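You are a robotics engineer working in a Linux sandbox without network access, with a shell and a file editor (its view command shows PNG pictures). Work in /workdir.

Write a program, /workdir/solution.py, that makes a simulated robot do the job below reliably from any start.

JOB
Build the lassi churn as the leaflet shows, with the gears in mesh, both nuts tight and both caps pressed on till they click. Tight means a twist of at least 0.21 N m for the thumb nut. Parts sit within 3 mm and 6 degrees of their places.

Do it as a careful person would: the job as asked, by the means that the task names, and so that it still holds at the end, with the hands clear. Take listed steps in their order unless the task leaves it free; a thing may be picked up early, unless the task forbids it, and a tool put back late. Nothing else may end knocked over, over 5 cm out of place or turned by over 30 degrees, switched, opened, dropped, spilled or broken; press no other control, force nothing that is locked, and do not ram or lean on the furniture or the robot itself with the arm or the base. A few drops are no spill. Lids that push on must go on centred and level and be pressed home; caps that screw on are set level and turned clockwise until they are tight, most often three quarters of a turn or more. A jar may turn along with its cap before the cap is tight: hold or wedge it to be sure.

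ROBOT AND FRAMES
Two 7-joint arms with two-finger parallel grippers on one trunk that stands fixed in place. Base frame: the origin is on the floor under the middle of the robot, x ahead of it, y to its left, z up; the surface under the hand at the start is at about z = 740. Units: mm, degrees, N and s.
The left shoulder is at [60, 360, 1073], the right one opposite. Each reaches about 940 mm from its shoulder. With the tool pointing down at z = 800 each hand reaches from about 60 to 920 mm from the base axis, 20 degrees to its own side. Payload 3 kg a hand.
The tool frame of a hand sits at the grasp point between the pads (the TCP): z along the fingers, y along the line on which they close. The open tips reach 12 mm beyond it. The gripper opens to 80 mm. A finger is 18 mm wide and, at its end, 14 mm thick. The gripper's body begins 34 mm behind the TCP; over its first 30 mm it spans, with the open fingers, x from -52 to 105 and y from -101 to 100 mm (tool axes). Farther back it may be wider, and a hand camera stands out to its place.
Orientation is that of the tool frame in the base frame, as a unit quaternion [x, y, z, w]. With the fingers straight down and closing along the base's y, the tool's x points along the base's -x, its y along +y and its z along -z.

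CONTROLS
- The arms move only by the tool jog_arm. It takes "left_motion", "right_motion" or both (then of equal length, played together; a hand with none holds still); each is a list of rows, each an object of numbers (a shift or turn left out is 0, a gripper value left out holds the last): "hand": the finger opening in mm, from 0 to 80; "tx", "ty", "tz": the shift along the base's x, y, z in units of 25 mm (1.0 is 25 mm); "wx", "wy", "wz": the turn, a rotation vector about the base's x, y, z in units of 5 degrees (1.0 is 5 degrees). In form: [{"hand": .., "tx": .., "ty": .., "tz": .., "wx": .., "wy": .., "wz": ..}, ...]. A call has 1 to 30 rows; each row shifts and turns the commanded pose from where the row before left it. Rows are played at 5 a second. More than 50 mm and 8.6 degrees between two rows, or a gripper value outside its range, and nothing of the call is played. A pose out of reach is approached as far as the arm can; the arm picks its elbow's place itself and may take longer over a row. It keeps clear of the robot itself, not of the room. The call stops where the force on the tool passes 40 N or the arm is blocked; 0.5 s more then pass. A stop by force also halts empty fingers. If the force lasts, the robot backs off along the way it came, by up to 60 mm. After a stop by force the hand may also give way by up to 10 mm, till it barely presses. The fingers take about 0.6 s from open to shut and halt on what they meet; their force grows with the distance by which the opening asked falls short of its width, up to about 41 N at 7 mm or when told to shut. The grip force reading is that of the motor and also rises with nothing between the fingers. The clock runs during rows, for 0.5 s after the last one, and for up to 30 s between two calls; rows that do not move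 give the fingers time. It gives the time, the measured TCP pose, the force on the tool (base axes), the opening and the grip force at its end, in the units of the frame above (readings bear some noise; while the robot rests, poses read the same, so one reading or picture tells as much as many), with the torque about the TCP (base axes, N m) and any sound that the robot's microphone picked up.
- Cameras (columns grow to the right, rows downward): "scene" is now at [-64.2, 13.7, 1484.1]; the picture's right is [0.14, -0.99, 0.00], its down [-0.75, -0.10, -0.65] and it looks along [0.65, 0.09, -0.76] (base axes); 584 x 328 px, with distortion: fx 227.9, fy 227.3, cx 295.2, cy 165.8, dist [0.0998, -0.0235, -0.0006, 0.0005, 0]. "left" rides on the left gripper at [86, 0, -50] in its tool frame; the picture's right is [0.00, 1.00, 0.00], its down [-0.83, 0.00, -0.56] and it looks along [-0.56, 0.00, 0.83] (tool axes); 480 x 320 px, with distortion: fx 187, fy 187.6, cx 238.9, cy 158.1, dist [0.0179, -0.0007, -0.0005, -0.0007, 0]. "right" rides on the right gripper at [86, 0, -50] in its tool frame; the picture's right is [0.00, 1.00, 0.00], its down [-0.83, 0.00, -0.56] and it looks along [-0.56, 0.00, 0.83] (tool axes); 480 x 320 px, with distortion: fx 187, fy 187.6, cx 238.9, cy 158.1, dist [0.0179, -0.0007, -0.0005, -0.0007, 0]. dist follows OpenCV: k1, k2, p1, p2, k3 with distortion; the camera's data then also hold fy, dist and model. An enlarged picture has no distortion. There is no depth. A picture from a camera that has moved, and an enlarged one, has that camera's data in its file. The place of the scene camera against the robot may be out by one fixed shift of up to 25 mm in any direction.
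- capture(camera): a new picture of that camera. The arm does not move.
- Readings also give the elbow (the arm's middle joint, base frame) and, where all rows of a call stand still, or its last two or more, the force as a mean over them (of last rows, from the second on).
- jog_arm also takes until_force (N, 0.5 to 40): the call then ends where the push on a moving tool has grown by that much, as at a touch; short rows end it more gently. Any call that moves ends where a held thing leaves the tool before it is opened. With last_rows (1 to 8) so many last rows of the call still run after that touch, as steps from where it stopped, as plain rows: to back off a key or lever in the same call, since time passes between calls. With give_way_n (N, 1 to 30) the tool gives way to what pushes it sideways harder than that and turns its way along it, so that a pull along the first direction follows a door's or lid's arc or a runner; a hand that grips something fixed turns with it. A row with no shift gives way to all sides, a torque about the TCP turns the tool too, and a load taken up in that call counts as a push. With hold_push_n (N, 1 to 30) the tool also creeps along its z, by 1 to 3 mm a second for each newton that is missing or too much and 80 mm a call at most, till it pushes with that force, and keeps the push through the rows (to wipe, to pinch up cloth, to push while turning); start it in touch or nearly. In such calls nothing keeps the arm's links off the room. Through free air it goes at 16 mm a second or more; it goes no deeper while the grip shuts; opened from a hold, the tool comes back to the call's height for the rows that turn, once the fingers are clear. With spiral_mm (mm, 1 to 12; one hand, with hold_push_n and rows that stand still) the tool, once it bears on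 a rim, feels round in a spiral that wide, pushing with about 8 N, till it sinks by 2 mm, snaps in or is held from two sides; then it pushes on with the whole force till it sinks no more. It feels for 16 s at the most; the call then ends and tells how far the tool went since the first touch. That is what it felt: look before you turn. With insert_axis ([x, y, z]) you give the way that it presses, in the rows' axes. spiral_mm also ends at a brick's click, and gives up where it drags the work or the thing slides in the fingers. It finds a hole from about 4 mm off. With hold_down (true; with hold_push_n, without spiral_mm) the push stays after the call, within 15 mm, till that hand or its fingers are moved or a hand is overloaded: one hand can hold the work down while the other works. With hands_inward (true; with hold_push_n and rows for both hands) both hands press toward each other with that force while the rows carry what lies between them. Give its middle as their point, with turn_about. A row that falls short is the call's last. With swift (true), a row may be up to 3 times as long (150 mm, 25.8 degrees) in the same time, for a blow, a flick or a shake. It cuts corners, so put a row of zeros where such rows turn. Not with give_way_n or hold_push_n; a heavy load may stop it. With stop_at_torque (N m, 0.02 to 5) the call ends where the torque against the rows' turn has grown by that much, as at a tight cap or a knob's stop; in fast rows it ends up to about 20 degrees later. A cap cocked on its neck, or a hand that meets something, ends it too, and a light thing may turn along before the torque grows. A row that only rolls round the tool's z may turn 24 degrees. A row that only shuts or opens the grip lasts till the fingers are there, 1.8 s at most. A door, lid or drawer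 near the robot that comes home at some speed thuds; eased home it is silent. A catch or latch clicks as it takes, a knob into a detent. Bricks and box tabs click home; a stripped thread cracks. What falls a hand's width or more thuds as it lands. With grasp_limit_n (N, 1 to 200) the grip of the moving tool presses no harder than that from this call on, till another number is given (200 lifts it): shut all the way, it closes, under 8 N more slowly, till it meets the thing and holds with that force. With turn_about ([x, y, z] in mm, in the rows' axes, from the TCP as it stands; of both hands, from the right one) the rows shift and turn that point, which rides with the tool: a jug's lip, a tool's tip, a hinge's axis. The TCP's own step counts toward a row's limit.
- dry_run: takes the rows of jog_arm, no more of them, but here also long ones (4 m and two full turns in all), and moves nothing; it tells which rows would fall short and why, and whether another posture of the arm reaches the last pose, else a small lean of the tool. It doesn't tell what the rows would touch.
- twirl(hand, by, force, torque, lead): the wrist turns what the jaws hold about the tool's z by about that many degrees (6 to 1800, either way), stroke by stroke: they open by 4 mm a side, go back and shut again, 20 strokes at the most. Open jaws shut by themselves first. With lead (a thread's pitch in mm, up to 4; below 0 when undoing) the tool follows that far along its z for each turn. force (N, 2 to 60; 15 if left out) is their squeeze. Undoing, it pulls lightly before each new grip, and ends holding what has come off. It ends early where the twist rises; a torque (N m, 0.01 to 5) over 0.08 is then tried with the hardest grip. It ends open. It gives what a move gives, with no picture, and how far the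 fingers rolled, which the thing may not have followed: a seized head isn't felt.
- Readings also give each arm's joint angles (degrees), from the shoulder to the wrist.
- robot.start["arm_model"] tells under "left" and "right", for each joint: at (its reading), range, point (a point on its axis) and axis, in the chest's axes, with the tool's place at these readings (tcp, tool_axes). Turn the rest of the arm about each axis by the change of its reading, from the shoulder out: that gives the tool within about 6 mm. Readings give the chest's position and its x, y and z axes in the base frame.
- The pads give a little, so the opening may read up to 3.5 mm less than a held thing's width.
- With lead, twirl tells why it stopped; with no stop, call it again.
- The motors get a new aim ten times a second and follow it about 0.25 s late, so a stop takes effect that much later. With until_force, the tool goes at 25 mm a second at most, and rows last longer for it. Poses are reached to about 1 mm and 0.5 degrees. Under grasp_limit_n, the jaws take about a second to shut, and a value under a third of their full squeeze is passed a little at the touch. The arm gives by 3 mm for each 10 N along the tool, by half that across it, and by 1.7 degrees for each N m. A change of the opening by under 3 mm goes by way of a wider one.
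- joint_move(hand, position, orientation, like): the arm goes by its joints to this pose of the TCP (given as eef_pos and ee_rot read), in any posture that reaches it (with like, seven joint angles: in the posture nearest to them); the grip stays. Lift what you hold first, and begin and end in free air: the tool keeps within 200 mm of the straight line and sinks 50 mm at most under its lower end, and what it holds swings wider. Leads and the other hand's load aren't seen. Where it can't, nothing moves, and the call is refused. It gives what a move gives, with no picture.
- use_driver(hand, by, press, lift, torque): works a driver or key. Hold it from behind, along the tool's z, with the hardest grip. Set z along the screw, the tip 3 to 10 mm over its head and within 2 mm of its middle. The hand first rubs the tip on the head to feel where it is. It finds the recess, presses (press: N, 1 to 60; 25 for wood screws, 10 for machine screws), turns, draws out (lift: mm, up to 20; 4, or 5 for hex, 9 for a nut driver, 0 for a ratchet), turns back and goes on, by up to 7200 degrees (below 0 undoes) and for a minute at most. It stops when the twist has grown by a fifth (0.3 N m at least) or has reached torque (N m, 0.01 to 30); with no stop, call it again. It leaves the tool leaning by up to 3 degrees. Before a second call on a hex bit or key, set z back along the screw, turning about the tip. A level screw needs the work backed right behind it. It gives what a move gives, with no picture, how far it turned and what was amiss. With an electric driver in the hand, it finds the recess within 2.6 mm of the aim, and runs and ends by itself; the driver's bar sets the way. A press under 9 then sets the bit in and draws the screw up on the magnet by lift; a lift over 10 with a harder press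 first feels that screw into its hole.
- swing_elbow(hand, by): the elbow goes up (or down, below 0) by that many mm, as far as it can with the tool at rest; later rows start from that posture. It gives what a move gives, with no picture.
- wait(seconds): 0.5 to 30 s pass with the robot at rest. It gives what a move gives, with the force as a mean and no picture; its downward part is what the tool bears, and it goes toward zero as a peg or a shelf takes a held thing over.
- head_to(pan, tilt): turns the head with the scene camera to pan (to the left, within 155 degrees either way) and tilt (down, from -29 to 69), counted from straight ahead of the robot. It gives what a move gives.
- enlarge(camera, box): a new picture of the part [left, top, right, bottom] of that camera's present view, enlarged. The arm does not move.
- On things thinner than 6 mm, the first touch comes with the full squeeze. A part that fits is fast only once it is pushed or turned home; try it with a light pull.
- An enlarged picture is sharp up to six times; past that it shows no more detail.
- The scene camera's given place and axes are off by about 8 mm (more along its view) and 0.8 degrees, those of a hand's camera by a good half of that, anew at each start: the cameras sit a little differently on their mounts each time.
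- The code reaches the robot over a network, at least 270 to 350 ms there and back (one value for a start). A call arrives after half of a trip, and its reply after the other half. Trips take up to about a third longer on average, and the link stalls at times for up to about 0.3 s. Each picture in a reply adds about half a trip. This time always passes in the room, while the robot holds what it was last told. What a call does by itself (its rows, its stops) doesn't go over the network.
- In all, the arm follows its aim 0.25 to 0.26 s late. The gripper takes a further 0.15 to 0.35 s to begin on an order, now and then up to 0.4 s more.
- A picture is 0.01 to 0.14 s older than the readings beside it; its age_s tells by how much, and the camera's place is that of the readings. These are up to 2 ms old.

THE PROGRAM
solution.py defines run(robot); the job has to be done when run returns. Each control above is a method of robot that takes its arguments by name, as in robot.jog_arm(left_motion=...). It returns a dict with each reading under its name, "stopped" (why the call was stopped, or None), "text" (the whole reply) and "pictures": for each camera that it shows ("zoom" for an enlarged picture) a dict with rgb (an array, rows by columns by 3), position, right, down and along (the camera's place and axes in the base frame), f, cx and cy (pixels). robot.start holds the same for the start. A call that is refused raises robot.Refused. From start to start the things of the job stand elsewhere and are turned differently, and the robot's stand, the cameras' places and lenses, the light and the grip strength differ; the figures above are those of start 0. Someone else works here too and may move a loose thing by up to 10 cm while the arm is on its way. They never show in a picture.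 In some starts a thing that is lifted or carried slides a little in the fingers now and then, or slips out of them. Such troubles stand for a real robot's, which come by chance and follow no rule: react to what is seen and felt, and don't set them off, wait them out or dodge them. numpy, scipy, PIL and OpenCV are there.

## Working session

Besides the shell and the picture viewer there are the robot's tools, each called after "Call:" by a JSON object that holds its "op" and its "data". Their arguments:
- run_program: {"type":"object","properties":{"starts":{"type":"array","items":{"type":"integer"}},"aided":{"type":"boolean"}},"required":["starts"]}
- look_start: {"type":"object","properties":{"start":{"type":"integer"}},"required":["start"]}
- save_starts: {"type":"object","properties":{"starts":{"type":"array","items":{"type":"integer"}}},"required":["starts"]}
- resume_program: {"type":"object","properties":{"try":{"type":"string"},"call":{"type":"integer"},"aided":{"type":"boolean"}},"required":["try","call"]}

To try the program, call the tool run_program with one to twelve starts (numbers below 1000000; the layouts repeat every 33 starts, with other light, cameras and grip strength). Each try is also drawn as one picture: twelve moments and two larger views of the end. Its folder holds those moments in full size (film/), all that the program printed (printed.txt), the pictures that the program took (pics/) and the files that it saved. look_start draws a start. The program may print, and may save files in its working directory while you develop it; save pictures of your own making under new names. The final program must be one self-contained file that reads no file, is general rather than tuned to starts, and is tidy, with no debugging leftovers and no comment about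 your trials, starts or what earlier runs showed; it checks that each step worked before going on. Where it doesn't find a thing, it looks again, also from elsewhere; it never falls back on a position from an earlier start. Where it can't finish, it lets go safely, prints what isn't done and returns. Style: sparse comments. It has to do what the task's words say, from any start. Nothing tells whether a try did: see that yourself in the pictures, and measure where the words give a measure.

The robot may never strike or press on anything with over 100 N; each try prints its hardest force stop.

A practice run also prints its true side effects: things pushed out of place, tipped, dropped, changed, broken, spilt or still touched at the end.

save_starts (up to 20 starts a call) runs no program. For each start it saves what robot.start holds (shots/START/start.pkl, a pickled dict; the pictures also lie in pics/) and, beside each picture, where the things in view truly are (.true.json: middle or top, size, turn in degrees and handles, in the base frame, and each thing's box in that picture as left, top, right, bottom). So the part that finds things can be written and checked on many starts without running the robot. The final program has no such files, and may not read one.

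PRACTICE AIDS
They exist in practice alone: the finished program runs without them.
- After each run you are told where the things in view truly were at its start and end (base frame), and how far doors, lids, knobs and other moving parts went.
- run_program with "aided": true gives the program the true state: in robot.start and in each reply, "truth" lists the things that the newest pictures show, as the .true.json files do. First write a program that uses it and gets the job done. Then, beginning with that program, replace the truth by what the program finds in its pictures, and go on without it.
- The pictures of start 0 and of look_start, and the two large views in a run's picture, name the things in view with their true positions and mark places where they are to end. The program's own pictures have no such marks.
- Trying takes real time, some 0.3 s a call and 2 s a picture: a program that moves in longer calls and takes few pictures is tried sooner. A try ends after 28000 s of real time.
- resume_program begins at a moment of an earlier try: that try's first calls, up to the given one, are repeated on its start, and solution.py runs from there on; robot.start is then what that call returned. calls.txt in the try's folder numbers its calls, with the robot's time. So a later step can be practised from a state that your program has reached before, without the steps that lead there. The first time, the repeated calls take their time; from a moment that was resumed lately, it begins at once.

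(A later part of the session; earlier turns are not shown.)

```bash
cd /workdir && sed -n 1,330p src/f_bench.py
```

```text
# ---------------------------------------------------------------- seeing, fetching and carrying parts

# The leaflet's order, with each part's place along the base and the height of its underside.
PLAN = (("base", 0, 0), ("pot", 0, BOARD), ("shaft", 0, 26), ("wheel", 0, 48), ("spacer", 0, 66), ("wheel", 0, 78),
        ("lid", 0, 104), ("pillar", ROD_SPAN, BOARD), ("pillar", -ROD_SPAN, BOARD), ("bridge", 0, 134),
        ("nut", ROD_SPAN, 148), ("nut", -ROD_SPAN, 148), ("collar", AXLE_SPAN, 148), ("bush", 0, 137),
        ("pinion", 0, 156), ("crank", AXLE_SPAN, 156), ("blue cap", 0, 177), ("red cap", AXLE_SPAN, 177))
# The width between the fingers and the height of the tool.
GRIPS = {"pot": (2.5, 76), "shaft": (8, 140), "wheel": (22, 22.5), "spacer": (20, 14), "lid": (30, 23),
         "pillar": (28, 109), "nut": (28, 15.5), "bush": (23, 24.5), "collar": (24, 13.5), "pinion": (22, 23.5),
         "blue cap": (18, 15), "red cap": (18, 15)}
# The width and the heights at which a part that has fallen over is taken.
WAISTS = {"shaft": (8.6, 50, 85, 112, 138), "wheel": (67.6, 4.5), "spacer": (20, 6), "pillar": (28, 56, 100), "nut": (28, 9.5),
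          "collar": (24, 4), "bush": (23, 15), "pinion": (34.5, 4.7), "blue cap": (18, 6), "red cap": (18, 6)}
KEYED = {"wheel": range(0, 60, 5), "pinion": range(0, 180, 4), "crank": range(0, 360, 5),
         "bridge": (0, -3, 3, 180, 177, 183)}
UNSTEADY = ("pot", "shaft", "pillar", "bridge", "bush", "crank")
REVERSIBLE = ("spacer", "pillar", "collar")
SURE, LEAN_COST = 0.5, 0.6
# Room that is left to a handle or an axle whose side cannot be told from afar.
LEEWAY = {"crank": np.c_[np.r_[circle(32, 24), circle(18, 12)], np.full(36, 54)], "bridge": AXLE.cloud - (AXLE_SPAN, 0, 0)}
# Room that is left to the furniture past the table's left edge.
BESIDE_TABLE = np.r_[grid(range(200, 900, 9), (42,), range(0, 110, 9)), grid(range(200, 900, 9), range(42, 150, 12), (110,))]

# Holds of one family differ only by a turn that leaves the part looking the same.
Hold = namedtuple("Hold", "tool opening held width penalty family")


class Part:
    def __init__(self, kind, offset, level):
        self.kind, self.offset, self.level = kind, offset, level
        self.shape, self.look = SHAPES[kind], LOOKS[kind]
        self.height = self.shape.cloud[:, 2].max()
        self.span = max(2 * self.look.spread, self.height)
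        self.leans = -68, 30 if kind == "shaft" else 52
        self.pose = self.home = None
        self.staged = self.fitted = False

    def at(self, x=0.0, y=0.0, z=0.0):
        return carry(self.pose, (x, y, z))

    def fallen(self):
        return tilt_of(self.pose) > 45

    def cloud(self):
        return carry(self.pose, self.shape.cloud)

    def footing(self, T):
        """The point under the part's middle at the height of its lowest corner."""
        return np.r_[carry(T, self.height / 2 * UP)[:2], carry(T, self.shape.cloud)[:, 2].min(initial=T[2, 3])]

    def overlean(self, tool):
        """How far the tool leans past its limit, which is lower where that turns the camera away from the table."""
        return max(lean_of(tool) - abs(self.leans[int(tool[2, 0] < 0)]), 0)

    def flipped(self, T):
        return T @ pose(self.height * UP, (180, 0, 0))

    def make_out(self, views, spot, cover):
        """The pose, among all stances near the spot, that the views bear out best, or None."""
        fits, sweep, step = [], 14 + self.span / 8, np.clip(600 / self.span, 3, 15)

        def attempt(guess, sweep, turns, grain):
            frame = upright(carry(guess, self.height / 2 * UP), bearing(guess[:3, 2]))
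            T, support = locate(views, self.shape, guess, [30, 30, 4, 4, 4, 999], sweep, turns, frame, cover, grain)
            # A cap has the same outline either way up, so a fit that also finds its hole is favoured.
            fits.append((T, support * (1.2 if "cap" in self.kind and tilt_of(T) > 160 else 1)))
            fits.sort(key=lambda fit: -fit[1])

        stances = STANCES.get(self.kind, ()) + (0,) * (self.kind != "shaft")
        for tilt in {wrap(sign * tilt) for tilt in stances for sign in (1, -1)}:
            stance = pose(rotation=(tilt, 0, 0))
            yaws = np.arange(0, 180 if tilt else 360, step) if tilt % 180 or self.kind in KEYED else (0,)
            attempt(shifted(stance, spot - self.footing(stance)), (sweep, sweep, 0), spins(yaws), sweep / 12)
        if fits[0][1] < SURE + 0.1 and self.kind in STANCES:
            tilts = step * grid((0,), range(-2, 3), np.arange(-2, 2.1, 0.5))
            for T, _ in fits[:3]:
                attempt(T, (8, 8, 4), tilts, 1.3)
            attempt(self.flipped(fits[0][0]), (8, 8, 4), tilts, 1.3)
        T, support = fits[0]
        note('made out', self.kind, self.footing(T), round(tilt_of(T)), [(round(tilt_of(T)), round(float(s), 2)) for T, s in fits])  #D
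        if support < SURE - 0.05:
            return None
        if tilt_of(T) < 4:
            T = upright(T[:3, 3], yaw_of(T))
        gap = self.footing(T)[2] - TABLE
        return shifted(T, -gap * (gap < 2.5) * UP)

    def grips(self, yaw):
        """Where fingers at this yaw can take the part: spot, width, height and a penalty."""
        if self.kind == "bridge":
            return [((AXLE_SPAN, 0, 0), 10, 33, 25)] + [((-46, 0, 0), 36, 16.5, 0)] * (yaw % 180 == 0)
        if self.kind == "crank":
            return [((HANDLE_SPAN, 0, 0), 17.8, 42, 20)] + [((0, 0, 0), 22, 24, 0)] * (abs(wrap(yaw, 180)) < 25)
        if self.kind == "pot":
            return [(49 * heading(yaw + side), *GRIPS["pot"], 0) for side in (-90, 90)]
        return [((0, 0, 0), *GRIPS[self.kind], 0)]

    @cached_property
    def holds(self):
        """Ways to take the part; at a pinch by the very tips, or off the middle so that one finger draws it in."""
        holds, points = [], self.shape.cloud
        for yaw, lean in grid(range(0, 360, 10), range(-48, 49, 6)).tolist():
            rise = tip_depth(lean) - tip_depth(0)
            for index, (spot, width, height, penalty) in enumerate(self.grips(yaw)):
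                for short in (0, 6) if abs(lean) >= 30 else (0,):
                    tool = tool_at(spot + (height + rise) * UP - short * np.sign(lean) * heading(yaw), yaw, lean)
                    if clearance(tool, width + 8, points[points[:, 2] > height]) < 2:
                        continue
                    for side in (0,) if self.kind in UNSTEADY else (0, -1, 1):
                        holds.append(Hold(tool @ pose((0, side * (34 - width / 2), 0)), 80 if side else width + 22,
                                          inverse(tool), width, penalty + 2 * short + 22 * abs(side),
                                          (index, lean, short, yaw * (self.kind in KEYED))))
        return holds

    def low_holds(self, lying):
        """Ways to take the part when it has fallen over; those that let the hand right it most cost least."""
        holds, floor = [], self.footing(lying)[2]
        across, *heights = WAISTS[self.kind]
        for T in [lying] + [self.flipped(lying)] * (self.kind in REVERSIBLE):
            ways = [(bearing(T[:3, 2]) + yaw, across) for yaw in (0, 180)]
            if tilt_of(T) > 168:
                ways = [(yaw_of(T) + yaw, across) for yaw in range(90, 450, 60 if self.kind == "wheel" else 18)]
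            elif tilt_of(T) < 108 and self.height < 30:
                ways += [(yaw + 90, self.height) for yaw, _ in ways]
            for (yaw, width), height, lean in product(ways, heights, range(-48, 28, 3)):
                waist, corner = carry(T, height * UP), np.array([8 * np.sign(lean), 0, 5])
                tool = tool_at(waist, yaw, lean)
                share = max(1 + (waist[2] - floor - 1) / (tool[2, :3] @ corner), 0)
                tool = tool @ pose(-7 * UP - share * corner)
                held = inverse(tool) @ T
                if clearance(inverse(held), width + 10, self.shape.cloud) > 2:
                    stance = self.righted(held)
                    penalty = 1.5 * tilt_of(stance) + lean_of(stance @ inverse(held)) ** 2 / 100 + abs(height - self.height / 2) / 8
                    holds.append(Hold(inverse(lying) @ tool, min(width + 22, 80), held, width, penalty, len(holds)))
        least = min((hold.penalty for hold in holds), default=0)
        return [hold._replace(penalty=np.interp(hold.penalty - least, (0, 45, 200), (0, 45, 90))) for hold in holds]

    def righted(self, held):
        """The pose over the origin, as near upright as can be, in which a hand that holds it so can leave the part."""
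        needed = np.degrees(np.arctan2(-held[0, 2], -held[2, 2]))
        leans = np.linspace(np.clip(needed, *self.leans), 0, 35)
        if self.height > 100:
            level = needed - np.copysign(90, needed)
            leans = (needed, level) if self.kind == "pillar" and needed == leans[0] else (level,)
        for lean in leans:
            tool = tool_at((0, 0, 0), 0, lean)
            footing = np.minimum(self.footing(tool @ held), (np.inf, np.inf, -tip_depth(lean) - 0.5))
            if hand_bottom(tool) > footing[2] + 5.1:
                break
        return upright((0, 0, 0), -yaw_of(tool @ held)) @ shifted(tool @ held, -footing)


class Bench:
    """The two arms and what is known of the things on the table."""

    def __init__(self, robot):
        self.robot = robot
        self.arms = [Arm(robot, "left"), Arm(robot, "right")]
        self.parts = [Part(*entry) for entry in PLAN]
        self.base, self.shaft = self.part("base"), self.part("shaft")
        self.leaflets, self.brink, self.holder, self.done = [], None, None, 1
        self.first_views, self.first_clouds = [], []

    def part(self, kind):
        return next(part for part in self.parts if part.kind == kind)

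    def others(self, *parts):
        return [part for part in self.parts if part.pose is not None and part not in parts]

    def loose(self):
        return [part for kind in LOOKS for part in self.parts if part.kind == kind and not part.fitted]

    def cloud(self, near, *without):
        clouds = [part.cloud() for part in self.others(*without)]
        clouds += [carry(part.pose, LEEWAY[part.kind]) for part in self.others(*without) if part.kind in LEEWAY and not part.fitted]
        up, across = grid(np.arange(0.0, 300, 6), np.linspace(-1, 1, 70) * (LEAFLET / 2 + 4)).T
        clouds += [np.c_[x - 6 + 0.5 * up, y + across, TABLE + 0.87 * up] for x, y in self.leaflets]
        clouds += [carry(self.holder, HOLDER.cloud), BESIDE_TABLE + (0, self.brink, TABLE)]
        cloud = np.concatenate(clouds)
        return cloud[length(cloud[:, :2] - near[:2]) < 190 + 2 * (cloud[:, 2] - TABLE)]

    def cover(self, near, *without):
        close = [part for part in self.others(*without) if length((part.at() - near)[:2]) < 130 + part.look.spread]
        return sum((part.shape.blank().placed(part.pose) for part in close), Shape())

    # ---- calibration and survey

    def calibrate_on_pads(self):
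        """Finds each hand camera's true place from the picture of its own finger pads."""
        for lean in (-40, -15, 10):
            move_both(self.arms, [tool_at((380, 200 * arm.sign, 1020), 0, lean) for arm in self.arms], 80)
            for arm in self.arms:
                views = [arm.picture((left, 195, left + 120, 295)) for left in (90, 270)]
                for view in views:
                    view.tool, view.camera, view.fingers = np.eye(4), MOUNT, Shape()
                T, support = locate(views, open_pads(), np.eye(4), [8, 8, 8, 0.3, 0.3, 0.3], (17, 15, 17), step=1.5)
                if support > SURE:
                    arm.mount, arm.pad_views = inverse(T) @ MOUNT, views
            if all(arm.pad_views for arm in self.arms):
                return
        raise Trouble("a hand camera does not show its fingers")

    def calibrate_on_base(self, arm):
        """Refines the camera's axes from views of the base taken at several turns of the hand."""
        if self.base.pose is None:
            self.first_views = self.survey()
            self.chart_parts()
        views = []
        for twist in (-70, 10, 90):
            yaw = bearing(self.base.at() - arm.shoulder) - twist * arm.sign
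            self.travel(arm, arm.within_reach(tool_at(self.base.at(z=235) - 15 * heading(yaw), yaw)))
            views.append(arm.look(self.base.at(z=18), 72))
        mount, place, support = fit_mount(arm.mount, arm.pad_views, views, self.base.at())
        note('cal', arm.side, (inverse(arm.mount) @ mount)[:3, 3], turn_of(inverse(arm.mount) @ mount), turn_of(inverse(MOUNT) @ mount), round(support, 2), place)  #D
        if support < 0.75:
            self.base.pose = None
            raise Trouble("the base is not where it was seen")
        arm.mount = mount
        for view in views + self.first_views[self.arms.index(arm)::2]:
            view.camera = view.tool @ mount
        guess = upright((*place[:2], TABLE), yaw_of(self.base.pose))
        self.base.pose, _ = locate(views, self.base.shape, guess, [1, 1, 0, 0, 0, 3], turns=spins(range(-3, 4)))

    def survey(self, shift=0):
        """Views of the whole table, taken with both hands."""
        for arm in self.arms:
            self.rise(arm)
            self.ease(arm)
        if not all(0 < arm.sign * arm.aim[1, 3] - 150 for arm in self.arms):
            self.park()
        views = []
        for x, y in np.subtract([(370, 440), (550, 440), (730, 440), (730, 190), (550, 190), (370, 190)], shift):
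            move_both(self.arms, [tool_at((x, y - across, 1080), 0) for across in (0, 510)], 80)
            views += [arm.picture((90, 0, 390, 200)) for arm in self.arms]
        move_both(self.arms, [arm.rest for arm in self.arms])
        return views

    def chart_parts(self):
        """Places the loose parts from the views of the first survey."""
        chart = Chart(self.first_views)
        self.leaflets, self.brink = chart.leaflets(), chart.brink()
        for part in self.loose():
            part.pose = None
        for part in self.loose():
            allowed = self.vacant(chart.places, 8) & (chart.places[..., 1] > self.brink - WORKPLACE)
            part.pose = part.home = chart.find(part.kind, allowed)
            note('survey', part.kind, part.at(), round(yaw_of(part.pose)), quiet=True)  #D
        self.holder, self.first_clouds = self.shaft.pose, [part.cloud() for part in self.others(self.base)]

    def search(self):
        """Finds every part that has been moved or has fallen."""
        for shift in (0, 45):
            chart = Chart(self.survey(shift))
            for part in self.loose():
                if part.pose is not None:
                    near = length(chart.places - part.footing(part.pose)[:2]) < 12
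                    if chart.hints(part.kind)[near].max(initial=0) < 0.15:
                        note('gone', part.kind, part.at())  #D
                        part.pose = None
            lost = [part for part in self.loose() if part.pose is None and not self.track_down(part, chart.views)]
            if not lost:
                return
        raise Loss(f"the {lost[0].kind} is not to be found")

    def likely_spots(self, part, views):
        """Up to three spots that are more like the part than they were at first, favouring its way to the churn."""
        known = [other.cloud() for other in self.others(self.base)]
        now, before = Chart(views, known), Chart(self.first_views, known + self.first_clouds)
        places, start, end = now.places, part.home[:2, 3], self.base.at()[:2]
        if part is self.shaft:
            self.holder = now.find("shaft", length(places - self.holder[:2, 3]) < 115)
            yield np.r_[self.holder[:2, 3], TABLE]
        merit = np.maximum(now.hints(part.kind) - before.hints(part.kind), 0.7 * now.likeness(part.look))
        merit -= np.maximum(length(places - start) + length(places - end) - length(end - start) - 200, 0) / 2000
        merit[~self.vacant(places, 0, *self.parts) | (places[..., 1] < self.brink - WORKPLACE - 60)] = -1
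        for value, place in now.peaks(merit, 3, 15 + part.span / 5):
            if value > 0.1:
                note('candidate', part.kind, place, round(float(value), 2))  #D
                on_board = (abs(carry(inverse(self.base.pose), (*place, TABLE))[:2]) < BOARDS["base"]).all()
                yield np.r_[place, TABLE + BOARD * on_board]

    def track_down(self, part, views):
        part.staged = False
        return any(self.identify(part, spot) for spot in self.likely_spots(part, views))

    def identify(self, part, spot):
        """Looks at a spot from three sides; true if the part is there, whichever way up."""
        arm = min(self.arms, key=lambda arm: abs(length((spot - arm.shoulder)[:2]) - 560) + 80 * arm.resting()
                  + 30 * arm.crossing(spot, 55))
        extent = np.r_[np.c_[circle(part.span / 2, 8), np.zeros(8)], [UP * part.height * (part is not self.shaft)]]
        views = []
        for twist in (-55, 0, 55):
            yaw = bearing(spot - arm.shoulder) + twist
            self.travel(arm, arm.within_reach(self.aloft(arm, tool_at(spot - 60 * heading(yaw), yaw))), 80)
            views.append(arm.look(spot + extent, 18))
            if part is self.shaft and length((spot - self.holder[:3, 3])[:2]) < 15:
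                part.pose = self.holder
                if self.sight(arm, part, 12):
                    return True
                part.pose = None
        part.pose = part.make_out(views, spot, self.cover(spot, part))
        return part.pose is not None

    def vacant(self, places, margin, *without):
        free = places[..., 1] < self.brink - margin
        for x, y in self.leaflets:
            free &= (places[..., 0] < x - 5 - margin) | (abs(places[..., 1] - y) > LEAFLET / 2 + margin)
        for part in self.others(*without):
            local = (places - part.at()[:2]) @ turn((0, 0, yaw_of(part.pose)))[:2, :2]
            if part.kind in BOARDS:
                free &= (abs(local) - margin > BOARDS[part.kind]).any(-1)
            else:
                free &= length(local) > part.look.spread + margin
        return free

    # ---- moving about

    def aloft(self, arm, tool):
        """The tool's pose at the height where the hand and its load pass over everything."""
        skyline = max([TABLE + 165] + [part.at(z=part.height)[2] for part in self.others(arm.load)])
        lowest = min(tool[2, 3] - 15, hand_bottom(tool))
        if arm.load:
            lowest = min(lowest, carry(tool @ arm.held, arm.load.shape.cloud)[:, 2].min())
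        return shifted(tool, (skyline + 24 - lowest) * UP)

    def above(self, arm, tool):
        return arm.within_reach(max(tool, self.aloft(arm, tool), key=lambda T: T[2, 3]))
```

```bash
cd /workdir && sed -n 331,640p src/f_bench.py
```

```text
    def rise(self, arm):
        goal = self.above(arm, arm.aim)
        if goal[2, 3] > arm.aim[2, 3] + 2:
            arm.move(goal, speed=60)

    def ease(self, arm, slack=30):
        """Brings a wandering elbow back, high over everything and if need be with the upper arm upright."""
        high = shifted(self.above(arm, shifted(arm.aim, -45 * UP)), 45 * UP)
        for goal in (arm.within_reach(high), tool_at(arm.shoulder + [540, 0, 10], 0)):
            if arm.winding() > slack:
                arm.move(self.above(arm, arm.aim), self.above(arm, goal))
                arm.unwind()

    def park(self, *keep):
        for arm in self.arms:
            if arm not in keep and not arm.resting():
                self.cross(arm, arm.rest)

    def travel(self, arm, goal, opening=None):
        self.park(arm)
        self.cross(arm, goal, opening)

    def cross(self, arm, goal, opening=None):
        """Goes up, across and down to the goal."""
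        for slack in (70 if arm.load else 30, 0):
            self.ease(arm, slack)
            if arm.move(self.above(arm, arm.aim), self.above(arm, goal), goal, opening=opening):
                note('   at', arm.side, arm.split(goal), 'joints', arm.joints, quiet=True)  #D
                return
            if "force" in arm.stop:
                break
        arm.missed.append(goal)
        raise Trouble(f"the {arm.side} hand did not get to its place")

    # ---- picking

    def effort(self, arm, tool, opening, cloud):
        strain = arm.strain(tool)
        if not np.isfinite(strain) or arm.stretch(shifted(tool, 35 * UP)) > REACH or hand_bottom(tool) < TABLE + 5:
            return np.inf
        room = min(clearance(tool, opening, cloud), arm.forearm_clearance(tool, cloud), hand_bottom(tool) - TABLE + 5)
        return strain + LEAN_COST * lean_of(tool) + max(20 - room, 0) ** 2 / 8 + 100 * (room < 2)

    def seat_chooser(self, part, seats):
        """A function that gives the least effort over the seats for a hand with the part, and that seat."""
        place, floor = part.footing(seats[0]), 13 if part.kind == "bush" else 3
        cloud, cover = self.cloud(place, part), self.cover(place, part, self.shaft)
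        cloud = cloud[(length((cloud - place)[:, :2]) > 12) & (cloud[:, 2] > place[2] + floor)]

        def choose(arm, held, width, then=None):
            tools = [seat @ inverse(held) for seat in seats]
            efforts = np.array([self.effort(arm, tool, width + 12, cloud) + part.overlean(tool) ** 2 for tool in tools])
            if then:
                efforts += [self.effort(arm, seat @ then.tool, then.opening, cloud) / 2 for seat in seats]
            if "cap" in part.kind:
                efforts += 8 * cover.hides(place + 15 * UP, np.array([carry(tool, MOUNT[:3, 3]) for tool in tools]))
            return efforts.min(), seats[efforts.argmin()]

        return choose

    def choose_grasp(self, part, seats):
        """The best arm and hold, and whether the part should be set down and taken anew on its way."""
        cloud, cover = self.cloud(part.at(z=part.height / 2), part), self.cover(part.at(), part)
        choose, onward = self.seat_chooser(part, seats), {}
        if part.fallen():
            holds, regrasp = part.low_holds(part.pose), 150 if part is self.shaft else -1
        else:
            holds, regrasp = part.holds, np.inf if part.staged or part.kind in ("shaft", "bridge") else 28
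        detours = {arm: 3 * arm.resting() + max(-arm.sign * part.at()[1], 0) / 25 for arm in self.arms}
        best = 190 + 80 * part.fallen(), None, None, False
        for hold in sorted(holds, key=lambda hold: hold.penalty + LEAN_COST * lean_of(hold.tool)):
            if hold.penalty + LEAN_COST * lean_of(hold.tool) > best[0]:
                break
            tool = part.pose @ hold.tool
            for arm in self.arms:
                effort = self.effort(arm, tool, hold.opening, cloud) + hold.penalty + detours[arm]
                if effort > min(best[0], 140):
                    continue
                effort += 30 * cover.hides(carry(tool, MOUNT[:3, 3]) + 35 * UP, part.at(z=part.height / 2)[None])[0]
                key = arm, hold.family
                if key not in onward:
                    askew = lean_of(hold.tool) > (1 if part.kind == "nut" else 20)
                    onward[key] = choose(arm, hold.held, hold.width)[0] + 30 * askew
                option = effort + min(onward[key], regrasp), arm, hold, onward[key] > regrasp
                best = min(best, option, key=lambda option: option[0])
        if best[1] is None:
            self.rake(part, cloud)
            raise Trouble(f"no hand can get at the {part.kind}")
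        note('grasp', part.kind, best[1].side, best[1].split(part.pose @ best[2].tool), best[2].width, best[2].opening, best[2].family, 'STAGE' * int(best[3]), round(best[0], 1))  #D
        return best[1:]

    def strokes(self, part, cloud):
        """Ways for the shut fingers to draw a low part away from the tall things near it: cost, arm, start, pull."""
        own, tall = part.cloud(), cloud[cloud[:, 2] > TABLE + 55] - part.at(z=part.height / 2)
        if not len(tall) or own[:, 2].max() > TABLE + 60:
            return
        floors = [z for z in (own[:, 2].min(), TABLE + BOARD + 0.6) if z < own[:, 2].max() - 4]
        for veer in range(-60, 61, 20):
            yaw = bearing(length(tall) ** -4 @ tall) + veer
            pull = -heading(yaw)
            cost = abs(veer) / 3 + 60 * (1 - self.vacant((own + 30 * pull)[:, :2], 0, part).mean())
            for floor, share, flip, lean in grid(floors, np.arange(0.1, 1, 0.2), (0, 180), range(-36, 37, 12)):
                start = tool_at((*part.at(z=share * part.height)[:2], floor + tip_depth(lean) + 1.5), yaw + flip, lean)
                while clearance(start, 0, own) < 3:
                    start = shifted(start, -2 * pull)
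                for arm in self.arms:
                    effort = max(self.effort(arm, shifted(start, way * pull), 0, cloud) for way in (0, 30))
                    yield effort + cost + abs(share - 0.5) * 30 + floor - floors[0], arm, start, pull

    def rake(self, part, cloud):
        """Draws a part that no hand can take into the open, and looks where it ends."""
        _, arm, start, pull = min([(150, None, None, None), *self.strokes(part, cloud)], key=lambda stroke: stroke[0])
        note('rake', part.kind, _, arm and arm.split(start), pull)  #D
        spot, part.pose = part.footing(part.pose), None
        if arm:
            self.travel(arm, shifted(start, 45 * UP), 0)
            if arm.move(start, speed=25, until_force=6) or arm.pose[2, 3] < start[2, 3] + 2:
                arm.move(shifted(start, 55 * pull), speed=15, until_force=6)
            self.identify(part, spot + 0.8 * (arm.aim - start)[:3, 3] * (1, 1, 0))
        for arm in self.arms:
            arm.missed.clear()

    def sight(self, arm, part, sweep, turns=(0,)):
        """Measures a part that rests on the table; true if it is where it was thought to be."""
        in_holder = part is self.shaft and not part.fallen()
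        shape, guess = (FLANGE + HOLDER, self.holder) if in_holder else (part.shape, part.pose)
        view = arm.look(carry(guess, shape.cloud), sweep + 4)
        spread = [20, 20, 0.3, 0, 0, 3 if part.fallen() else 999 * (part.kind in KEYED)]
        T, support = locate([view], shape, guess, spread, (sweep, sweep, 0), spins((0,) if part.fallen() else turns),
                            cover=self.cover(part.at(), part))
        unmoved = length((T - guess)[:3, 3]) < 1.5
        if support < SURE - 0.08 * (part is self.shaft or unmoved) - 0.06 * part.fallen():
            return False
        part.pose = at_height(axle_forward(view, T) if part.kind == "bridge" else T, guess[2, 3])
        if in_holder:
            self.holder = part.pose
            return self.sight_shaft(arm) is not None
        return True

    def sight_mark(self, arm, mark, guess):
        """The place of a pin's top or a hollow's mouth, or None."""
        owner = self.part(mark.owner)
        if owner is self.shaft:
            return self.sight_shaft(arm)
        view = arm.look(guess + mark.shape.cloud, 12)
        T, support = locate([view], mark.shape, pose(guess), [8, 8, 0.3, 0, 0, 0], (8, 8, 0),
                            cover=self.cover(guess, owner), step=0.5)
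        return T[:3, 3] if support > SURE else None

    def sight_shaft(self, arm):
        """Measures the lean and turn of the shaft, which stands loosely on its foot; gives its top or None."""
        shaft, shape, pivot = self.shaft, MARKS["shaft"].shape, self.shaft.at(z=10)
        guess = pose(pivot + (shaft.height - 10) * UP)
        view = arm.look(carry(guess, shape.cloud), 14)
        turns = [turn_of(turn((*lean, 0)) @ turn((0, 0, yaw))) for lean in [(0, 0), *circle(2.8, 6)] for yaw in range(0, 60, 10)]
        T, support = locate([view], shape, guess, [2, 2, 0.3, 4, 4, 999], (4, 4, 0), turns, pose(pivot),
                            self.cover(pivot, shaft), step=0.5)
        if support < SURE:
            return None
        shaft.pose = pose(pivot, swing(UP, unit(T[:3, 3] - pivot))) @ upright(-10 * UP, yaw_of(T))
        return T[:3, 3]

    def find(self, part, seats):
        """Goes over the part and makes sure of it, searching the table anew if it is not there."""
        for _ in range(3):
            if part.pose is None:
                self.search()
            arm, hold, _ = self.choose_grasp(part, seats)
            tool = part.pose @ hold.tool
            aside = -50 * np.sign(arm.twist(tool))
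            for view in (tool, pose(tool[:3, 3], turn((0, 0, aside)) @ tool[:3, :3])):
                self.travel(arm, arm.within_reach(shifted(self.aloft(arm, view), 15 * UP)), 80)
                if self.sight(arm, part, 12, KEYED.get(part.kind, (0,))):
                    return
            part.pose = None
        raise Loss(f"the {part.kind} is not to be found")

    def fetch(self, part, seats):
        """The arm that holds the part, once it is picked up in a way that suits one of the seats."""
        for _ in range(8):
            for arm in self.arms:
                if arm.load:
                    return arm
            self.find(part, seats)
            arm, hold, regrasp = self.choose_grasp(part, seats)
            self.pick(arm, part, hold)
            if regrasp:
                self.set_down(arm)
        raise Loss(f"the {part.kind} will not stand upright")

    def pick(self, arm, part, hold):
        if arm.forearm_clearance(part.pose @ hold.tool, self.cloud(part.at(), part)) < 25:
            self.ease(arm, 12)
        self.travel(arm, shifted(part.pose @ hold.tool, 35 * UP), hold.opening)
        if not self.sight(arm, part, 4):
            raise Trouble(f"the {part.kind} is no longer where it was")
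        tool = part.pose @ hold.tool
        arm.move(shifted(tool, 31 * UP), tool, speed=25, until_force=8)
        if arm.pose[2, 3] > tool[2, 3] + 3:
            arm.missed.append(tool)
            raise Trouble(f"the fingers met something on their way to the {part.kind}")
        arm.grip(0)
        note('gripped', part.kind, arm.opening, arm.force)  #D
        if not max(hold.width - 3.5, 1.4) < arm.opening < hold.width + 1.8:
            arm.grip(hold.opening)
            raise Trouble(f"the {part.kind} is not between the fingers")
        arm.load, arm.held, arm.width, part.home = part, hold.held, hold.width, tool @ hold.held
        self.inspect(arm)
        arm.move(shifted(arm.aim, 35 * UP), speed=50)

    def inspect(self, arm):
        """Measures how the held part sits in the fingers, searching wider if it has slid."""
        part, fits = arm.load, []
        shape = part.shape + FLANGE.blank() if part is self.shaft else part.shape
        wide = grid((0,), (0, -3, 3, -6, 6, *range(10, 31, 5), *range(-30, -9, 5)), (0, -3, 3) if part.kind in KEYED else (0,))
        for sweep, tilts, doubt in ((3, [(0, 0, 0)], 0), (10, wide, 0.1)):
            view = arm.look([carry(arm.aim @ pose(rotation=tilt) @ arm.held, part.shape.cloud) for tilt in tilts], sweep + 3)
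            T, support = locate([view], shape, view.tool @ arm.held, [sweep, 0.5, sweep, sweep / 4, 3 + np.max(tilts), 3],
                                (sweep, 0, sweep), tilts, view.tool, self.cover(part.at(), part))
            fits.append((support - doubt, support, inverse(view.tool) @ T))
            if support > SURE + 0.08:
                break
        _, support, held = max(fits, key=lambda fit: fit[0])
        change = held @ inverse(arm.held)  #D
        note('held', part.kind, change[:3, 3], turn_of(change), round(support, 2), arm.opening)  #D
        if support < SURE - 0.05:
            raise Hitch(f"the {part.kind} does not show in the fingers as it should")
        arm.held, part.pose = held, arm.aim @ held

    def lower(self, arm, goal):
        """Lowers the held part along its axis to a pose, or until it touches; true if it got there."""
        start, end = (slid_to(goal, z) @ inverse(arm.held) for z in (arm.load.at()[2], goal[2, 3] - 2.5))
        speed = np.clip(7 + (start - end)[2, 3] / 7, 8, 25)
        arm.move(start, end, speed=speed, until_force=float(2.5 + speed / 4))
        note('lowered', arm.load.kind, round(goal[2, 3] - TABLE), (arm.pose - end)[:3, 3] - 2.5 * UP, arm.force, bool(arm.stop))  #D
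        return arm.pose[2, 3] < end[2, 3] + 4.5

    def feed(self, arm, goal, trials):
        """Lowers the held part, trying small shifts or turns of the goal where it is held up; gives the one that went."""
        for count, trial in enumerate([np.eye(4)] + trials):
            if self.lower(arm, goal @ trial):
                return goal @ trial
            arm.move(shifted(arm.aim, 4 * UP), speed=25)
            if count % 5 == 1:
                self.inspect(arm)
        raise Hitch(f"the {arm.load.kind} does not go into its place")

    def release(self, arm):
        arm.load = None
        arm.grip(arm.width + 12)
        arm.move(arm.within_reach(shifted(arm.aim, 45 * UP)), speed=100)

    def free_spots(self, part):
        """Places for a part in the middle of the table, those with the most room around them first."""
        places = grid(range(440, 721, 20), self.brink - np.arange(120, 821, 20), (TABLE,))
        places = places[self.vacant(places[:, :2], part.look.spread + 25, part)
                        & (length(places - self.holder[:3, 3]) > part.span / 2 + 40)]
        cloud = np.concatenate([other.cloud()[::5] for other in self.others(part)])
        gaps = length(places[:, None, :2] - cloud[:, :2])
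        room = np.minimum(gaps[:, cloud[:, 2] > TABLE + 45].min(1), 160) + np.minimum(gaps.min(1), 70)
        return places[np.argsort(0.1 * length(places - self.base.at()) - room)]

    def choose_spot(self, arm):
        """Where the held part can be left: on a free spot, or else where it was taken from."""
        part = arm.load
        stance, best = part.righted(arm.held), (120, part.home)
        places, then = [*self.free_spots(part)[:150:6], part.footing(part.home)], None
        if part is self.shaft and tilt_of(part.home) < 45:
            stance, places = np.eye(4), [self.holder[:3, 3]]
        elif part.height > 100 and tilt_of(stance) > 45:
            then = min(part.low_holds(stance), key=lambda hold: hold.penalty + 99 * part.overlean(hold.tool))
        for place in places:
            yaws = (0,) if part.kind == "bridge" else range(0, 360, 15)
            spots = [upright(place, yaw_of(part.home) + yaw) @ stance for yaw in yaws]
            spots = [T for T in spots if self.vacant(carry(T, part.shape.cloud)[:, :2], 6, part).all()]
            if spots:
                best = min(best, self.seat_chooser(part, spots)(arm, arm.held, arm.width, then), key=lambda option: option[0])
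            if best[0] < 8 + 1.5 * LEAN_COST * lean_of(stance @ inverse(arm.held)):
                break
        note('set down', part.kind, best[1][:3, 3], round(tilt_of(best[1])), arm.split(best[1] @ inverse(arm.held)), round(best[0], 1))  #D
        return best[1]

    def set_down(self, arm):
        """Leaves the held part on the table, and sees how it settles if it could not be stood upright."""
        part, spot = arm.load, self.choose_spot(arm)
        self.travel(arm, arm.within_reach(shifted(spot, 35 * UP) @ inverse(arm.held)))
        if tilt_of(spot) < 4:
            with suppress(Hitch):
                self.inspect(arm)
        with suppress(Hitch):
            self.feed(arm, spot, shifts(2) if part is self.shaft and tilt_of(spot) < 4 else [])
        self.release(arm)
        part.pose, part.staged = spot, True
        if tilt_of(spot) < 4:
            part.pose = upright(part.footing(spot), yaw_of(spot))
        else:
            self.identify(part, part.footing(spot))
```

```bash
cd /workdir && cat src/g_job.py; cat dev/debug.py
```

```text
# ---------------------------------------------------------------- the steps of the leaflet

PITCH, PAST_SHOULDER = 1.25, 162
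# A weak grip slips on the nut before the full torque, so later rounds ask for less, though always over 0.21 N m.
TORQUES = (0.3, 0.3, 0.3, 0.3, 0.28, 0.26, 0.25, 0.24, 0.24)
SLIDERS = ("wheel", "spacer", "lid")
HOLLOWS = {"lid": "rim", "bush": "hole"}
WIGGLES = {"wheel": (8, -8, 16, -16, 24, -24, 30), "pinion": (12, -12, 24, -24, 6, -6, 18, -18, 30),
           "crank": (3, -3, 6, -6, 9, -9)}


class Churn(Bench):
    def seats(self, part):
        """The poses in which the hand may leave the part; one that slides down the shaft is left higher up."""
        line = yaw_of(self.base.pose)
        yaws = line + np.arange(0, 360, 180 if part.kind == "bridge" else 12)
        if part.kind in ("wheel", "pinion"):
            yaws = yaw_of(self.shaft.pose) + np.arange(0, 360, 60)
        if part.kind == "crank":
            yaws = [line - wrap(yaw_of(self.part("pinion").pose) - line, 36) * 10 / 24]
        level = MARKS["shaft"].level - PALM - GRIPS[part.kind][1] + 2 if part.kind in SLIDERS else part.level
        return [upright(self.base.at(part.offset, z=level), yaw) for yaw in yaws]

    def vantage(self, arm, tool, points, cover, tried):
        """A pose aloft, turned like the tool, from which the camera sees the points past the fingers and their load."""
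        tool = self.aloft(arm, tool)
        camera, own = tool @ arm.mount, fingers(round(arm.opening)).placed(tool)
        if arm.load:
            own += arm.load.shape.blank().placed(tool @ arm.held)
        options = []
        for shift in grid(range(-240, 241, 15), range(-240, 241, 15), (0,)):
            ray = camera[:3, 3] + shift - points.mean(0)
            slant = np.degrees(np.arctan2(length(ray[:2]), ray[2]))
            stale = any(length(tool[:3, 3] + shift - T[:3, 3]) < 40 for T in tried)
            options.append((abs(slant - 16) / 6 + length(shift) / 60 + 9 * stale, shift))
        halo = np.concatenate([points + (*step, 0) for step in circle(8, 4)])
        best = np.inf, arm.within_reach(tool)
        for cost, shift in sorted(options, key=lambda option: option[0])[:300]:
            if cost < best[0] and np.isfinite(arm.strain(shifted(tool, shift))):
                local = carry(inverse(camera), halo - shift)
                lost = (abs(local[:, :2]) > local[:, 2:] * [1.2, 0.8]).any(1) | own.hides(camera[:3, 3], halo - shift)
                cost += 15 * lost.mean() + 15 * cover.hides(camera[:3, 3] + shift, points).mean()
                best = min(best, (cost, shifted(tool, shift)), key=lambda option: option[0])
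        note('   vantage', round(best[0], 1), (best[1] - tool)[:2, 3], quiet=True)  #D
        return best[1]

    def seek_mark(self, arm, tool, name, offset):
        """Measures a mark of the churn with the hand that will use it, from several places if need be."""
        mark, tried = MARKS[name], []
        for attempt in range(4):
            if attempt == 2:
                self.find_churn(arm, 105, range(-30, 31, 5))
            guess = self.base.at(offset, z=mark.level)
            cover = self.cover(guess, self.part(mark.owner), arm.load)
            tried.append(self.vantage(arm, tool, guess + mark.shape.above(-6).cloud[::3], cover, tried))
            if length((tried[-1] - arm.aim)[:3, 3]) > 3:
                self.travel(arm, tried[-1])
            found = self.sight_mark(arm, mark, guess)
            if found is not None:
                return found
        raise Trouble(f"the {name} is not to be seen")

    def find_churn(self, arm, sweep, turns):
        """Measures anew where the churn stands as a whole."""
        built, back = [part for part in self.parts if part.fitted], inverse(self.base.pose)
        shape = sum((part.shape.placed(back @ part.pose) for part in built if part.look.spread > 45), Shape())
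        corners = carry(self.base.pose, grid((-ROD_SPAN, 0, ROD_SPAN), (-50, 50), (60,)))
        self.travel(arm, arm.within_reach(shifted(self.vantage(arm, arm.aim, corners, Shape(), []), (50 + sweep) * UP)))
        view = arm.look(corners, sweep + 20)
        T, support = locate([view], shape, self.base.pose, [99, 99, 0, 0, 0, 99], (sweep, sweep, 0),
                            spins(turns), cover=self.cover(arm.aim[:3, 3], *built), step=1 + sweep / 50)
        if support > SURE:
            for part in built:
                part.pose = T @ back @ part.pose

    def line_up(self, arm, part):
        """Holds the part just over what takes it; gives its pose where it enters and the place where it ends."""
        _, seat = self.seat_chooser(part, self.seats(part))(arm, arm.held, arm.width)
        tool = seat @ inverse(arm.held)
        name = {"pot": "ring", "shaft": "socket", "bridge": "rod"}.get(part.kind) or PINS[abs(part.offset)]
        tops = [self.seek_mark(arm, tool, name, offset)
                for offset in ((-ROD_SPAN, ROD_SPAN) if part.kind == "bridge" else (part.offset,))]
        top = end = np.mean(tops, 0)
        if part.kind in HOLLOWS:
            end = self.seek_mark(arm, tool, HOLLOWS[part.kind], 0)
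        elif part.kind in SLIDERS:
            end = self.shaft.at()
        self.inspect(arm)
        effort, seat = self.seat_chooser(part, self.seats(part))(arm, arm.held, arm.width)
        if effort > 100:
            self.set_down(arm)
            raise Trouble(f"the {part.kind} sits too far askew in the fingers")
        yaw = yaw_of(seat)
        if part.kind == "bridge":
            yaw += wrap(bearing(tops[1] - tops[0]) - yaw, 180)
        entry = pose(top, swing(UP, self.shaft.pose[:3, 2] if part.kind in SLIDERS else UP) @ turn((0, 0, yaw)))
        hover = entry @ pose({"pot": 22, "shaft": 22, "bridge": 35}.get(part.kind, 11) * UP) @ inverse(arm.held)
        if not arm.move(self.above(arm, hover), hover, speed=100):
            arm.missed.append(hover)
            raise Trouble(f"the {part.kind} did not get over its place")
        self.inspect(arm)
        return entry, end

    def lowest(self, arm, part, goal):
        """The height to which the hand can lead a part before the palm meets the top of the shaft."""
        tip = np.c_[goal[:2, 3] + circle(4, 4), np.full(4, TABLE + MARKS["shaft"].level)]
        height = goal[2, 3]
        while height > TABLE + part.level and clearance(at_height(goal, height) @ inverse(arm.held), 80, tip) > 5:
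            height -= 1
        return max(height, TABLE + part.level)

    def fit(self, part):
        arm = self.fetch(part, self.seats(part))
        goal, end = self.line_up(arm, part)
        try:
            goal = self.lead(arm, part, goal, end)
        except Slip:
            if part.kind == "nut" or "cap" in part.kind:
                raise
        if part.kind == "nut":
            part.fitted = True
            return
        self.release(arm)
        part.pose = at_height(goal, TABLE + part.level)
        self.confirm(arm, part)

    def lead(self, arm, part, goal, end):
        """Takes the part from where it enters as far down as the hand goes with it; gives the pose that it has there."""
        floor = TABLE + part.level
        goal = self.feed(arm, slid_to(goal, max(goal[2, 3] - 5, floor)), shifts(2.5 if part.height > 80 else 1.3))
        if part.kind in (*WIGGLES, *SLIDERS, *HOLLOWS):
            trials = [upright((0, 0, 0), yaw) for yaw in WIGGLES.get(part.kind, ())] + shifts(1)
            goal = self.feed(arm, slid_to(goal, TABLE + PAST_SHOULDER), trials[:13])
        if part.kind in (*SLIDERS, *HOLLOWS):
            goal = upright((*end[:2], goal[2, 3]), yaw_of(goal))
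        if part.kind in SLIDERS:
            goal = self.feed(arm, at_height(goal, self.lowest(arm, part, goal)), shifts(1))
        elif "cap" in part.kind:
            self.press(arm, part)
        elif part.kind != "nut" and goal[2, 3] > floor + 1:
            goal = self.feed(arm, at_height(goal, floor), shifts(1))
        return goal

    def press(self, arm, cap):
        for _ in range(8):
            if "snap" in arm.heard:
                arm.move(shifted(arm.aim, -2 * UP), shifted(arm.aim, 0.3 * max(arm.force[2], 0) * UP), speed=10)
                return
            arm.move(shifted(arm.aim, -2.5 * UP), speed=10, until_force=25)
            note('push', arm.pose[2, 3], arm.force, arm.heard)  #D
            if arm.force[2] > 28 and "snap" not in arm.heard:
                break
        raise Trouble(f"the {cap.kind} did not click")

    def confirm(self, arm, part):
        """Makes sure by eye that the part sits at its height, with more views where the first leaves doubt."""
        views = []
        for side in (0, 45, -90):
            if side:
                self.travel(arm, self.above(arm, shifted(arm.aim, side * arm.aim[:3, 1] - 25 * arm.aim[:3, 0])), 80)
            if part is self.shaft:
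                part.fitted = self.sight_shaft(arm) is not None
            else:
                views.append(arm.look(part.cloud(), 8))
                play = 12 * (part.kind in WIGGLES)
                T, support = locate(views, part.shape, part.pose, [3, 3, 6, 2, 2, 20 * (part.kind in KEYED)], (4, 4, 6),
                                    spins(range(-play, play + 1, 3)), cover=self.cover(part.at(), part))
                if support > SURE - 0.05 and abs(T[2, 3] - part.pose[2, 3]) < 3.5:
                    part.pose, part.fitted = at_height(T, part.pose[2, 3]), True
            if part.fitted:
                return
        part.pose = T if views and support > SURE else None
        raise Trouble(f"the {part.kind} does not sit in its place")

    def tighten(self, nut):
        arm = next(arm for arm in self.arms if not arm.resting())
        height = GRIPS["nut"][1]
        for torque in TORQUES:
            if not arm.load or lean_of(arm.aim) > 1.5 or length(arm.held[:3, 3] - height * UP) > 1.8:
                arm.load = None
                arm.grip(44)
                self.sight_nut(arm, nut)
                arm.move(tool_at(nut.at(z=height), arm.split(arm.aim)[5]), speed=25)
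            arm.load, start = None, arm.aim
            to_go = max(nut.at()[2] - TABLE - nut.level, 0) / PITCH * 360
            arm.work("twirl", by=float(min(to_go + 360, 1080)), force=30.0, lead=PITCH, torque=torque)
            note('twirl', arm.stop, arm.split(arm.pose), arm.force, arm.opening, arm.joints)  #D
            nut.pose = shifted(nut.pose, (arm.aim - start)[:3, 3])
            if "torque asked for" in arm.stop:
                self.sight_nut(arm, nut)
                if nut.at()[2] < TABLE + nut.level + 2.2:
                    self.rise(arm)
                    self.find_churn(arm, 10, range(-6, 7, 2))
                    return
                arm.work("twirl", by=-180.0, lead=-PITCH)
        raise Trouble("a nut does not come tight")

    def sight_nut(self, arm, nut):
        view = arm.look(nut.cloud(), 8)
        T, support = locate([view], nut.shape, nut.pose, [3, 3, 4, 0.5, 0.5, 0], (6, 6, 6), cover=self.cover(nut.at(), nut))
        if support < SURE:
            raise Trouble("a nut is not on its rod")
        nut.pose = upright(T[:3, 3])

    def persist(self, step, *values):
        """Does a step, beginning it anew from a safe height whenever it goes wrong."""
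        for attempt in range(8):
            try:
                return step(*values)
            except Trouble as trouble:
                note('TROUBLE', trouble)  #D
                if attempt == 7 or isinstance(trouble, Loss):
                    raise
            with suppress(Trouble):
                self.withdraw(let_go=attempt % 2)

    def withdraw(self, let_go):
        for arm in self.arms:
            self.rise(arm)
            if arm.load and let_go:
                self.set_down(arm)

    def build(self):
        self.prepare()
        for part in self.parts[1:]:
            if part.fitted: continue  #D
            checkpoint(self)  #D
            self.persist(self.fit, part)
            if part.kind == "nut":
                self.persist(self.tighten, part)
            if part.kind == "bridge" and abs(wrap(yaw_of(part.pose) - yaw_of(self.base.pose))) > 90:
                self.base.pose = self.base.pose @ upright((0, 0, 0), 180)
            self.done += 1

    def prepare(self):
        if restore(self): return  #D
        self.calibrate_on_pads()
        for arm in self.arms[::-1]:
            self.persist(self.calibrate_on_base, arm)
        self.base.fitted = True
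        self.chart_parts()


def run(robot):
    churn = Churn(robot)
    try:
        churn.build()
        print("The churn is built.")
    except (Trouble, robot.Refused, ValueError) as trouble:
        print(f"Stopped because {trouble}. Not done:", ", ".join(part.kind for part in churn.parts[churn.done:]))
        with suppress(Trouble, robot.Refused):
            churn.withdraw(let_go=True)
    with suppress(Trouble, robot.Refused):
        churn.park()


# ---- debug layer
import pickle as _pk, sys as _sys, traceback as _tb, base64 as _b64, zlib as _zl
np.set_printoptions(precision=1, suppress=True, linewidth=220)
_L = dict(views=[], fits=[], notes=[], calls=0, clock=0, cps=[], replies=[])
_N = {'churn base':'base','churn pot':'pot','churn shaft':'shaft','paddle wheel':'wheel','paddle spacer':'spacer','pot lid':'lid','pillar':'pillar','bridge':'bridge','shaft bush':'bush','axle collar':'collar','small gear':'pinion','crank gear':'crank','thumb nut':'nut','shaft cap':'blue cap','axle cap':'red cap'}
def note(*a, quiet=False):
    _L['notes'].append(('. ' if quiet else '') + f"[{_L['calls']} {_L['clock']:.0f}s] " + ' '.join(str(x) for x in a))
def log_view(arm, view, reply):
    view.id = len(_L['views']); view.truth = reply.get('truth')
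    _L['views'].append(dict(pic={k: v for k, v in reply['pictures']['zoom'].items() if k != 'rgb'}, mount=arm.mount, opening=arm.opening,
                            side=arm.side, aim=arm.aim, call=_L['calls'], truth=view.truth))
_locate = locate
def locate(views, shape, guess, spread, sweep=(0, 0, 0), turns=((0, 0, 0),), frame=None, cover=None, step=1.0):
    T, s = _locate(views, shape, guess, spread, sweep, turns, frame, cover, step)
    f = _sys._getframe(1); kind = getattr(f.f_locals.get('part') or f.f_locals.get('nut') or f.f_locals.get('shaft'), 'kind', '') or ''.join(k for k, m in MARKS.items() if m is f.f_locals.get('mark')); tag = f.f_code.co_name + ' ' + kind
    _L['fits'].append(dict(tag=tag, views=[v.id for v in views], edges=shape.edges.astype(np.float32), solids=shape.solids, guess=guess, T=T, s=s,
                           cover=cover.solids if cover else [], args=(spread, sweep, list(turns), frame), step=step))
    tr = [(t['centre'], t['foot_top_z'], t['yaw'], t['tilt']) for t in views[-1].truth or [] if _N.get(t['name']) == (kind or 'base') and np.hypot(*(np.array(t['centre'][:2]) - T[:2, 3])) < 30]
    note(f"  fit{len(_L['fits'])-1}", tag, T[:3, 3], round(yaw_of(T), 1), 'tilt', round(tilt_of(T), 1), 'd', (T - guess)[:3, 3], round(s, 2), *tr)
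    return T, s
def _state(b):
    simple = lambda o: {k: v for k, v in vars(o).items() if k not in ('reply', 'pad_views', 'parts', 'arms', 'holds', 'first_views') and isinstance(v, (np.ndarray, list, tuple, bool, int, float, type(None), dict, set))}
    return dict(bench=simple(b), parts=[simple(p) for p in b.parts], arms=[dict(simple(a), load=b.parts.index(a.load) if a.load else None) for a in b.arms])
def checkpoint(b):
    _L['cps'].append((_L['calls'], _pk.dumps(_state(b)))); note('=== checkpoint', [p.kind for p in b.parts if not p.fitted][:1])
def restore(b):
    _B.append(b)
    if not _RESUME: return False
    _L['calls'], s = _pk.loads(_zl.decompress(_b64.b64decode(_RESUME))); s = _pk.loads(s)
    vars(b).update(s['bench'])
    for p, d in zip(b.parts, s['parts']): vars(p).update({k: d[k] for k in d if k not in ('width', 'grip_height', 'height')})
    for a, d in zip(b.arms, s['arms']): vars(a).update(d); a.load = None if d['load'] is None else b.parts[d['load']]
    return True
_B, _SEEN = [], {}
def _watch(r):
    loads = [a.load.kind for b in _B for a in b.arms if a.load]
    for t in r.get('truth') or []:
        if 'centre' not in t: continue
        k, c = _N.get(t['name'], t['name']), np.array(t['centre']); old = _SEEN.setdefault(k, [])
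        i = min(range(len(old)), key=lambda i: length(old[i] - c), default=None)
        if i is None or length(old[i] - c) > 20 and len(old) < (2 if k in ('wheel', 'nut', 'pillar') else 1): old.append(c); continue
        if length(old[i] - c) > 5 and k not in loads and (c[2] < 775 or length((c - _SEEN.get('base', [c * 0])[0])[:2]) > 125 or k == 'base'): note('MOVED', k, old[i], c, t['yaw'], t['tilt'])
        old[i] = c
class _Robot:
    def __init__(self, r): self._r, self.start, self.Refused = r, r.start, r.Refused
    def __getattr__(self, name):
        def call(**kw):
            _L['calls'] += 1
            r = getattr(self._r, name)(**kw)
            _L['clock'] = r.get('clock', _L['clock'])
            _L['replies'].append((_L['calls'], name, {k: v for k, v in kw.items() if 'motion' not in k}, {k: v for k, v in r.items() if k not in ('pictures', 'truth')}))
            _watch(r)
            extra = {k: v for k, v in r.items() if k not in ('stopped', 'text', 'clock', 'truth', 'pictures', 'stops so far') and not k.startswith(('left', 'right', 'chest', 'head', 'stopped in row'))}
            if extra and name != 'enlarge': note('   reply', name, extra)
            return r
        return call
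_run = run
def run(robot):
    try: _run(_Robot(robot))
    except Exception: note(_tb.format_exc()); print(_tb.format_exc()[-100:])
    finally:
        open('notes.txt', 'w').write('\n'.join(_L['notes']) + '\n'); _pk.dump(_L, open('log.pkl', 'wb'))
```

```bash
cd /workdir && grep -n "TROUBLE" runs/026_start66/notes.txt | cut -c1-200; tools/n runs/026_start66 36 22 | cut -c1-230; echo ......; tools/n runs/026_start66 120 50 | cut -c1-230
```

```text
64:[44 89s] TROUBLE the fingers met something on their way to the pot
112:[86 166s] TROUBLE the wheel is no longer where it was
144:[128 243s] TROUBLE the wheel does not show in the fingers as it should
167:[147 282s] TROUBLE the wheel does not show in the fingers as it should
173:[150 282s] TROUBLE the wheel does not show in the fingers as it should
444:[404 1082s] TROUBLE the collar does not go into its place
......grep: /workdir/runs/runs/026_start66/notes.txt: No such file or directory
grep: /workdir/runs/runs/026_start66/notes.txt: No such file or directory
```

```bash
cd /workdir && tools/n runs/026_start62 205 70 | cut -c1-200
```

```text
grep: /workdir/runs/runs/026_start62/notes.txt: No such file or directory
```

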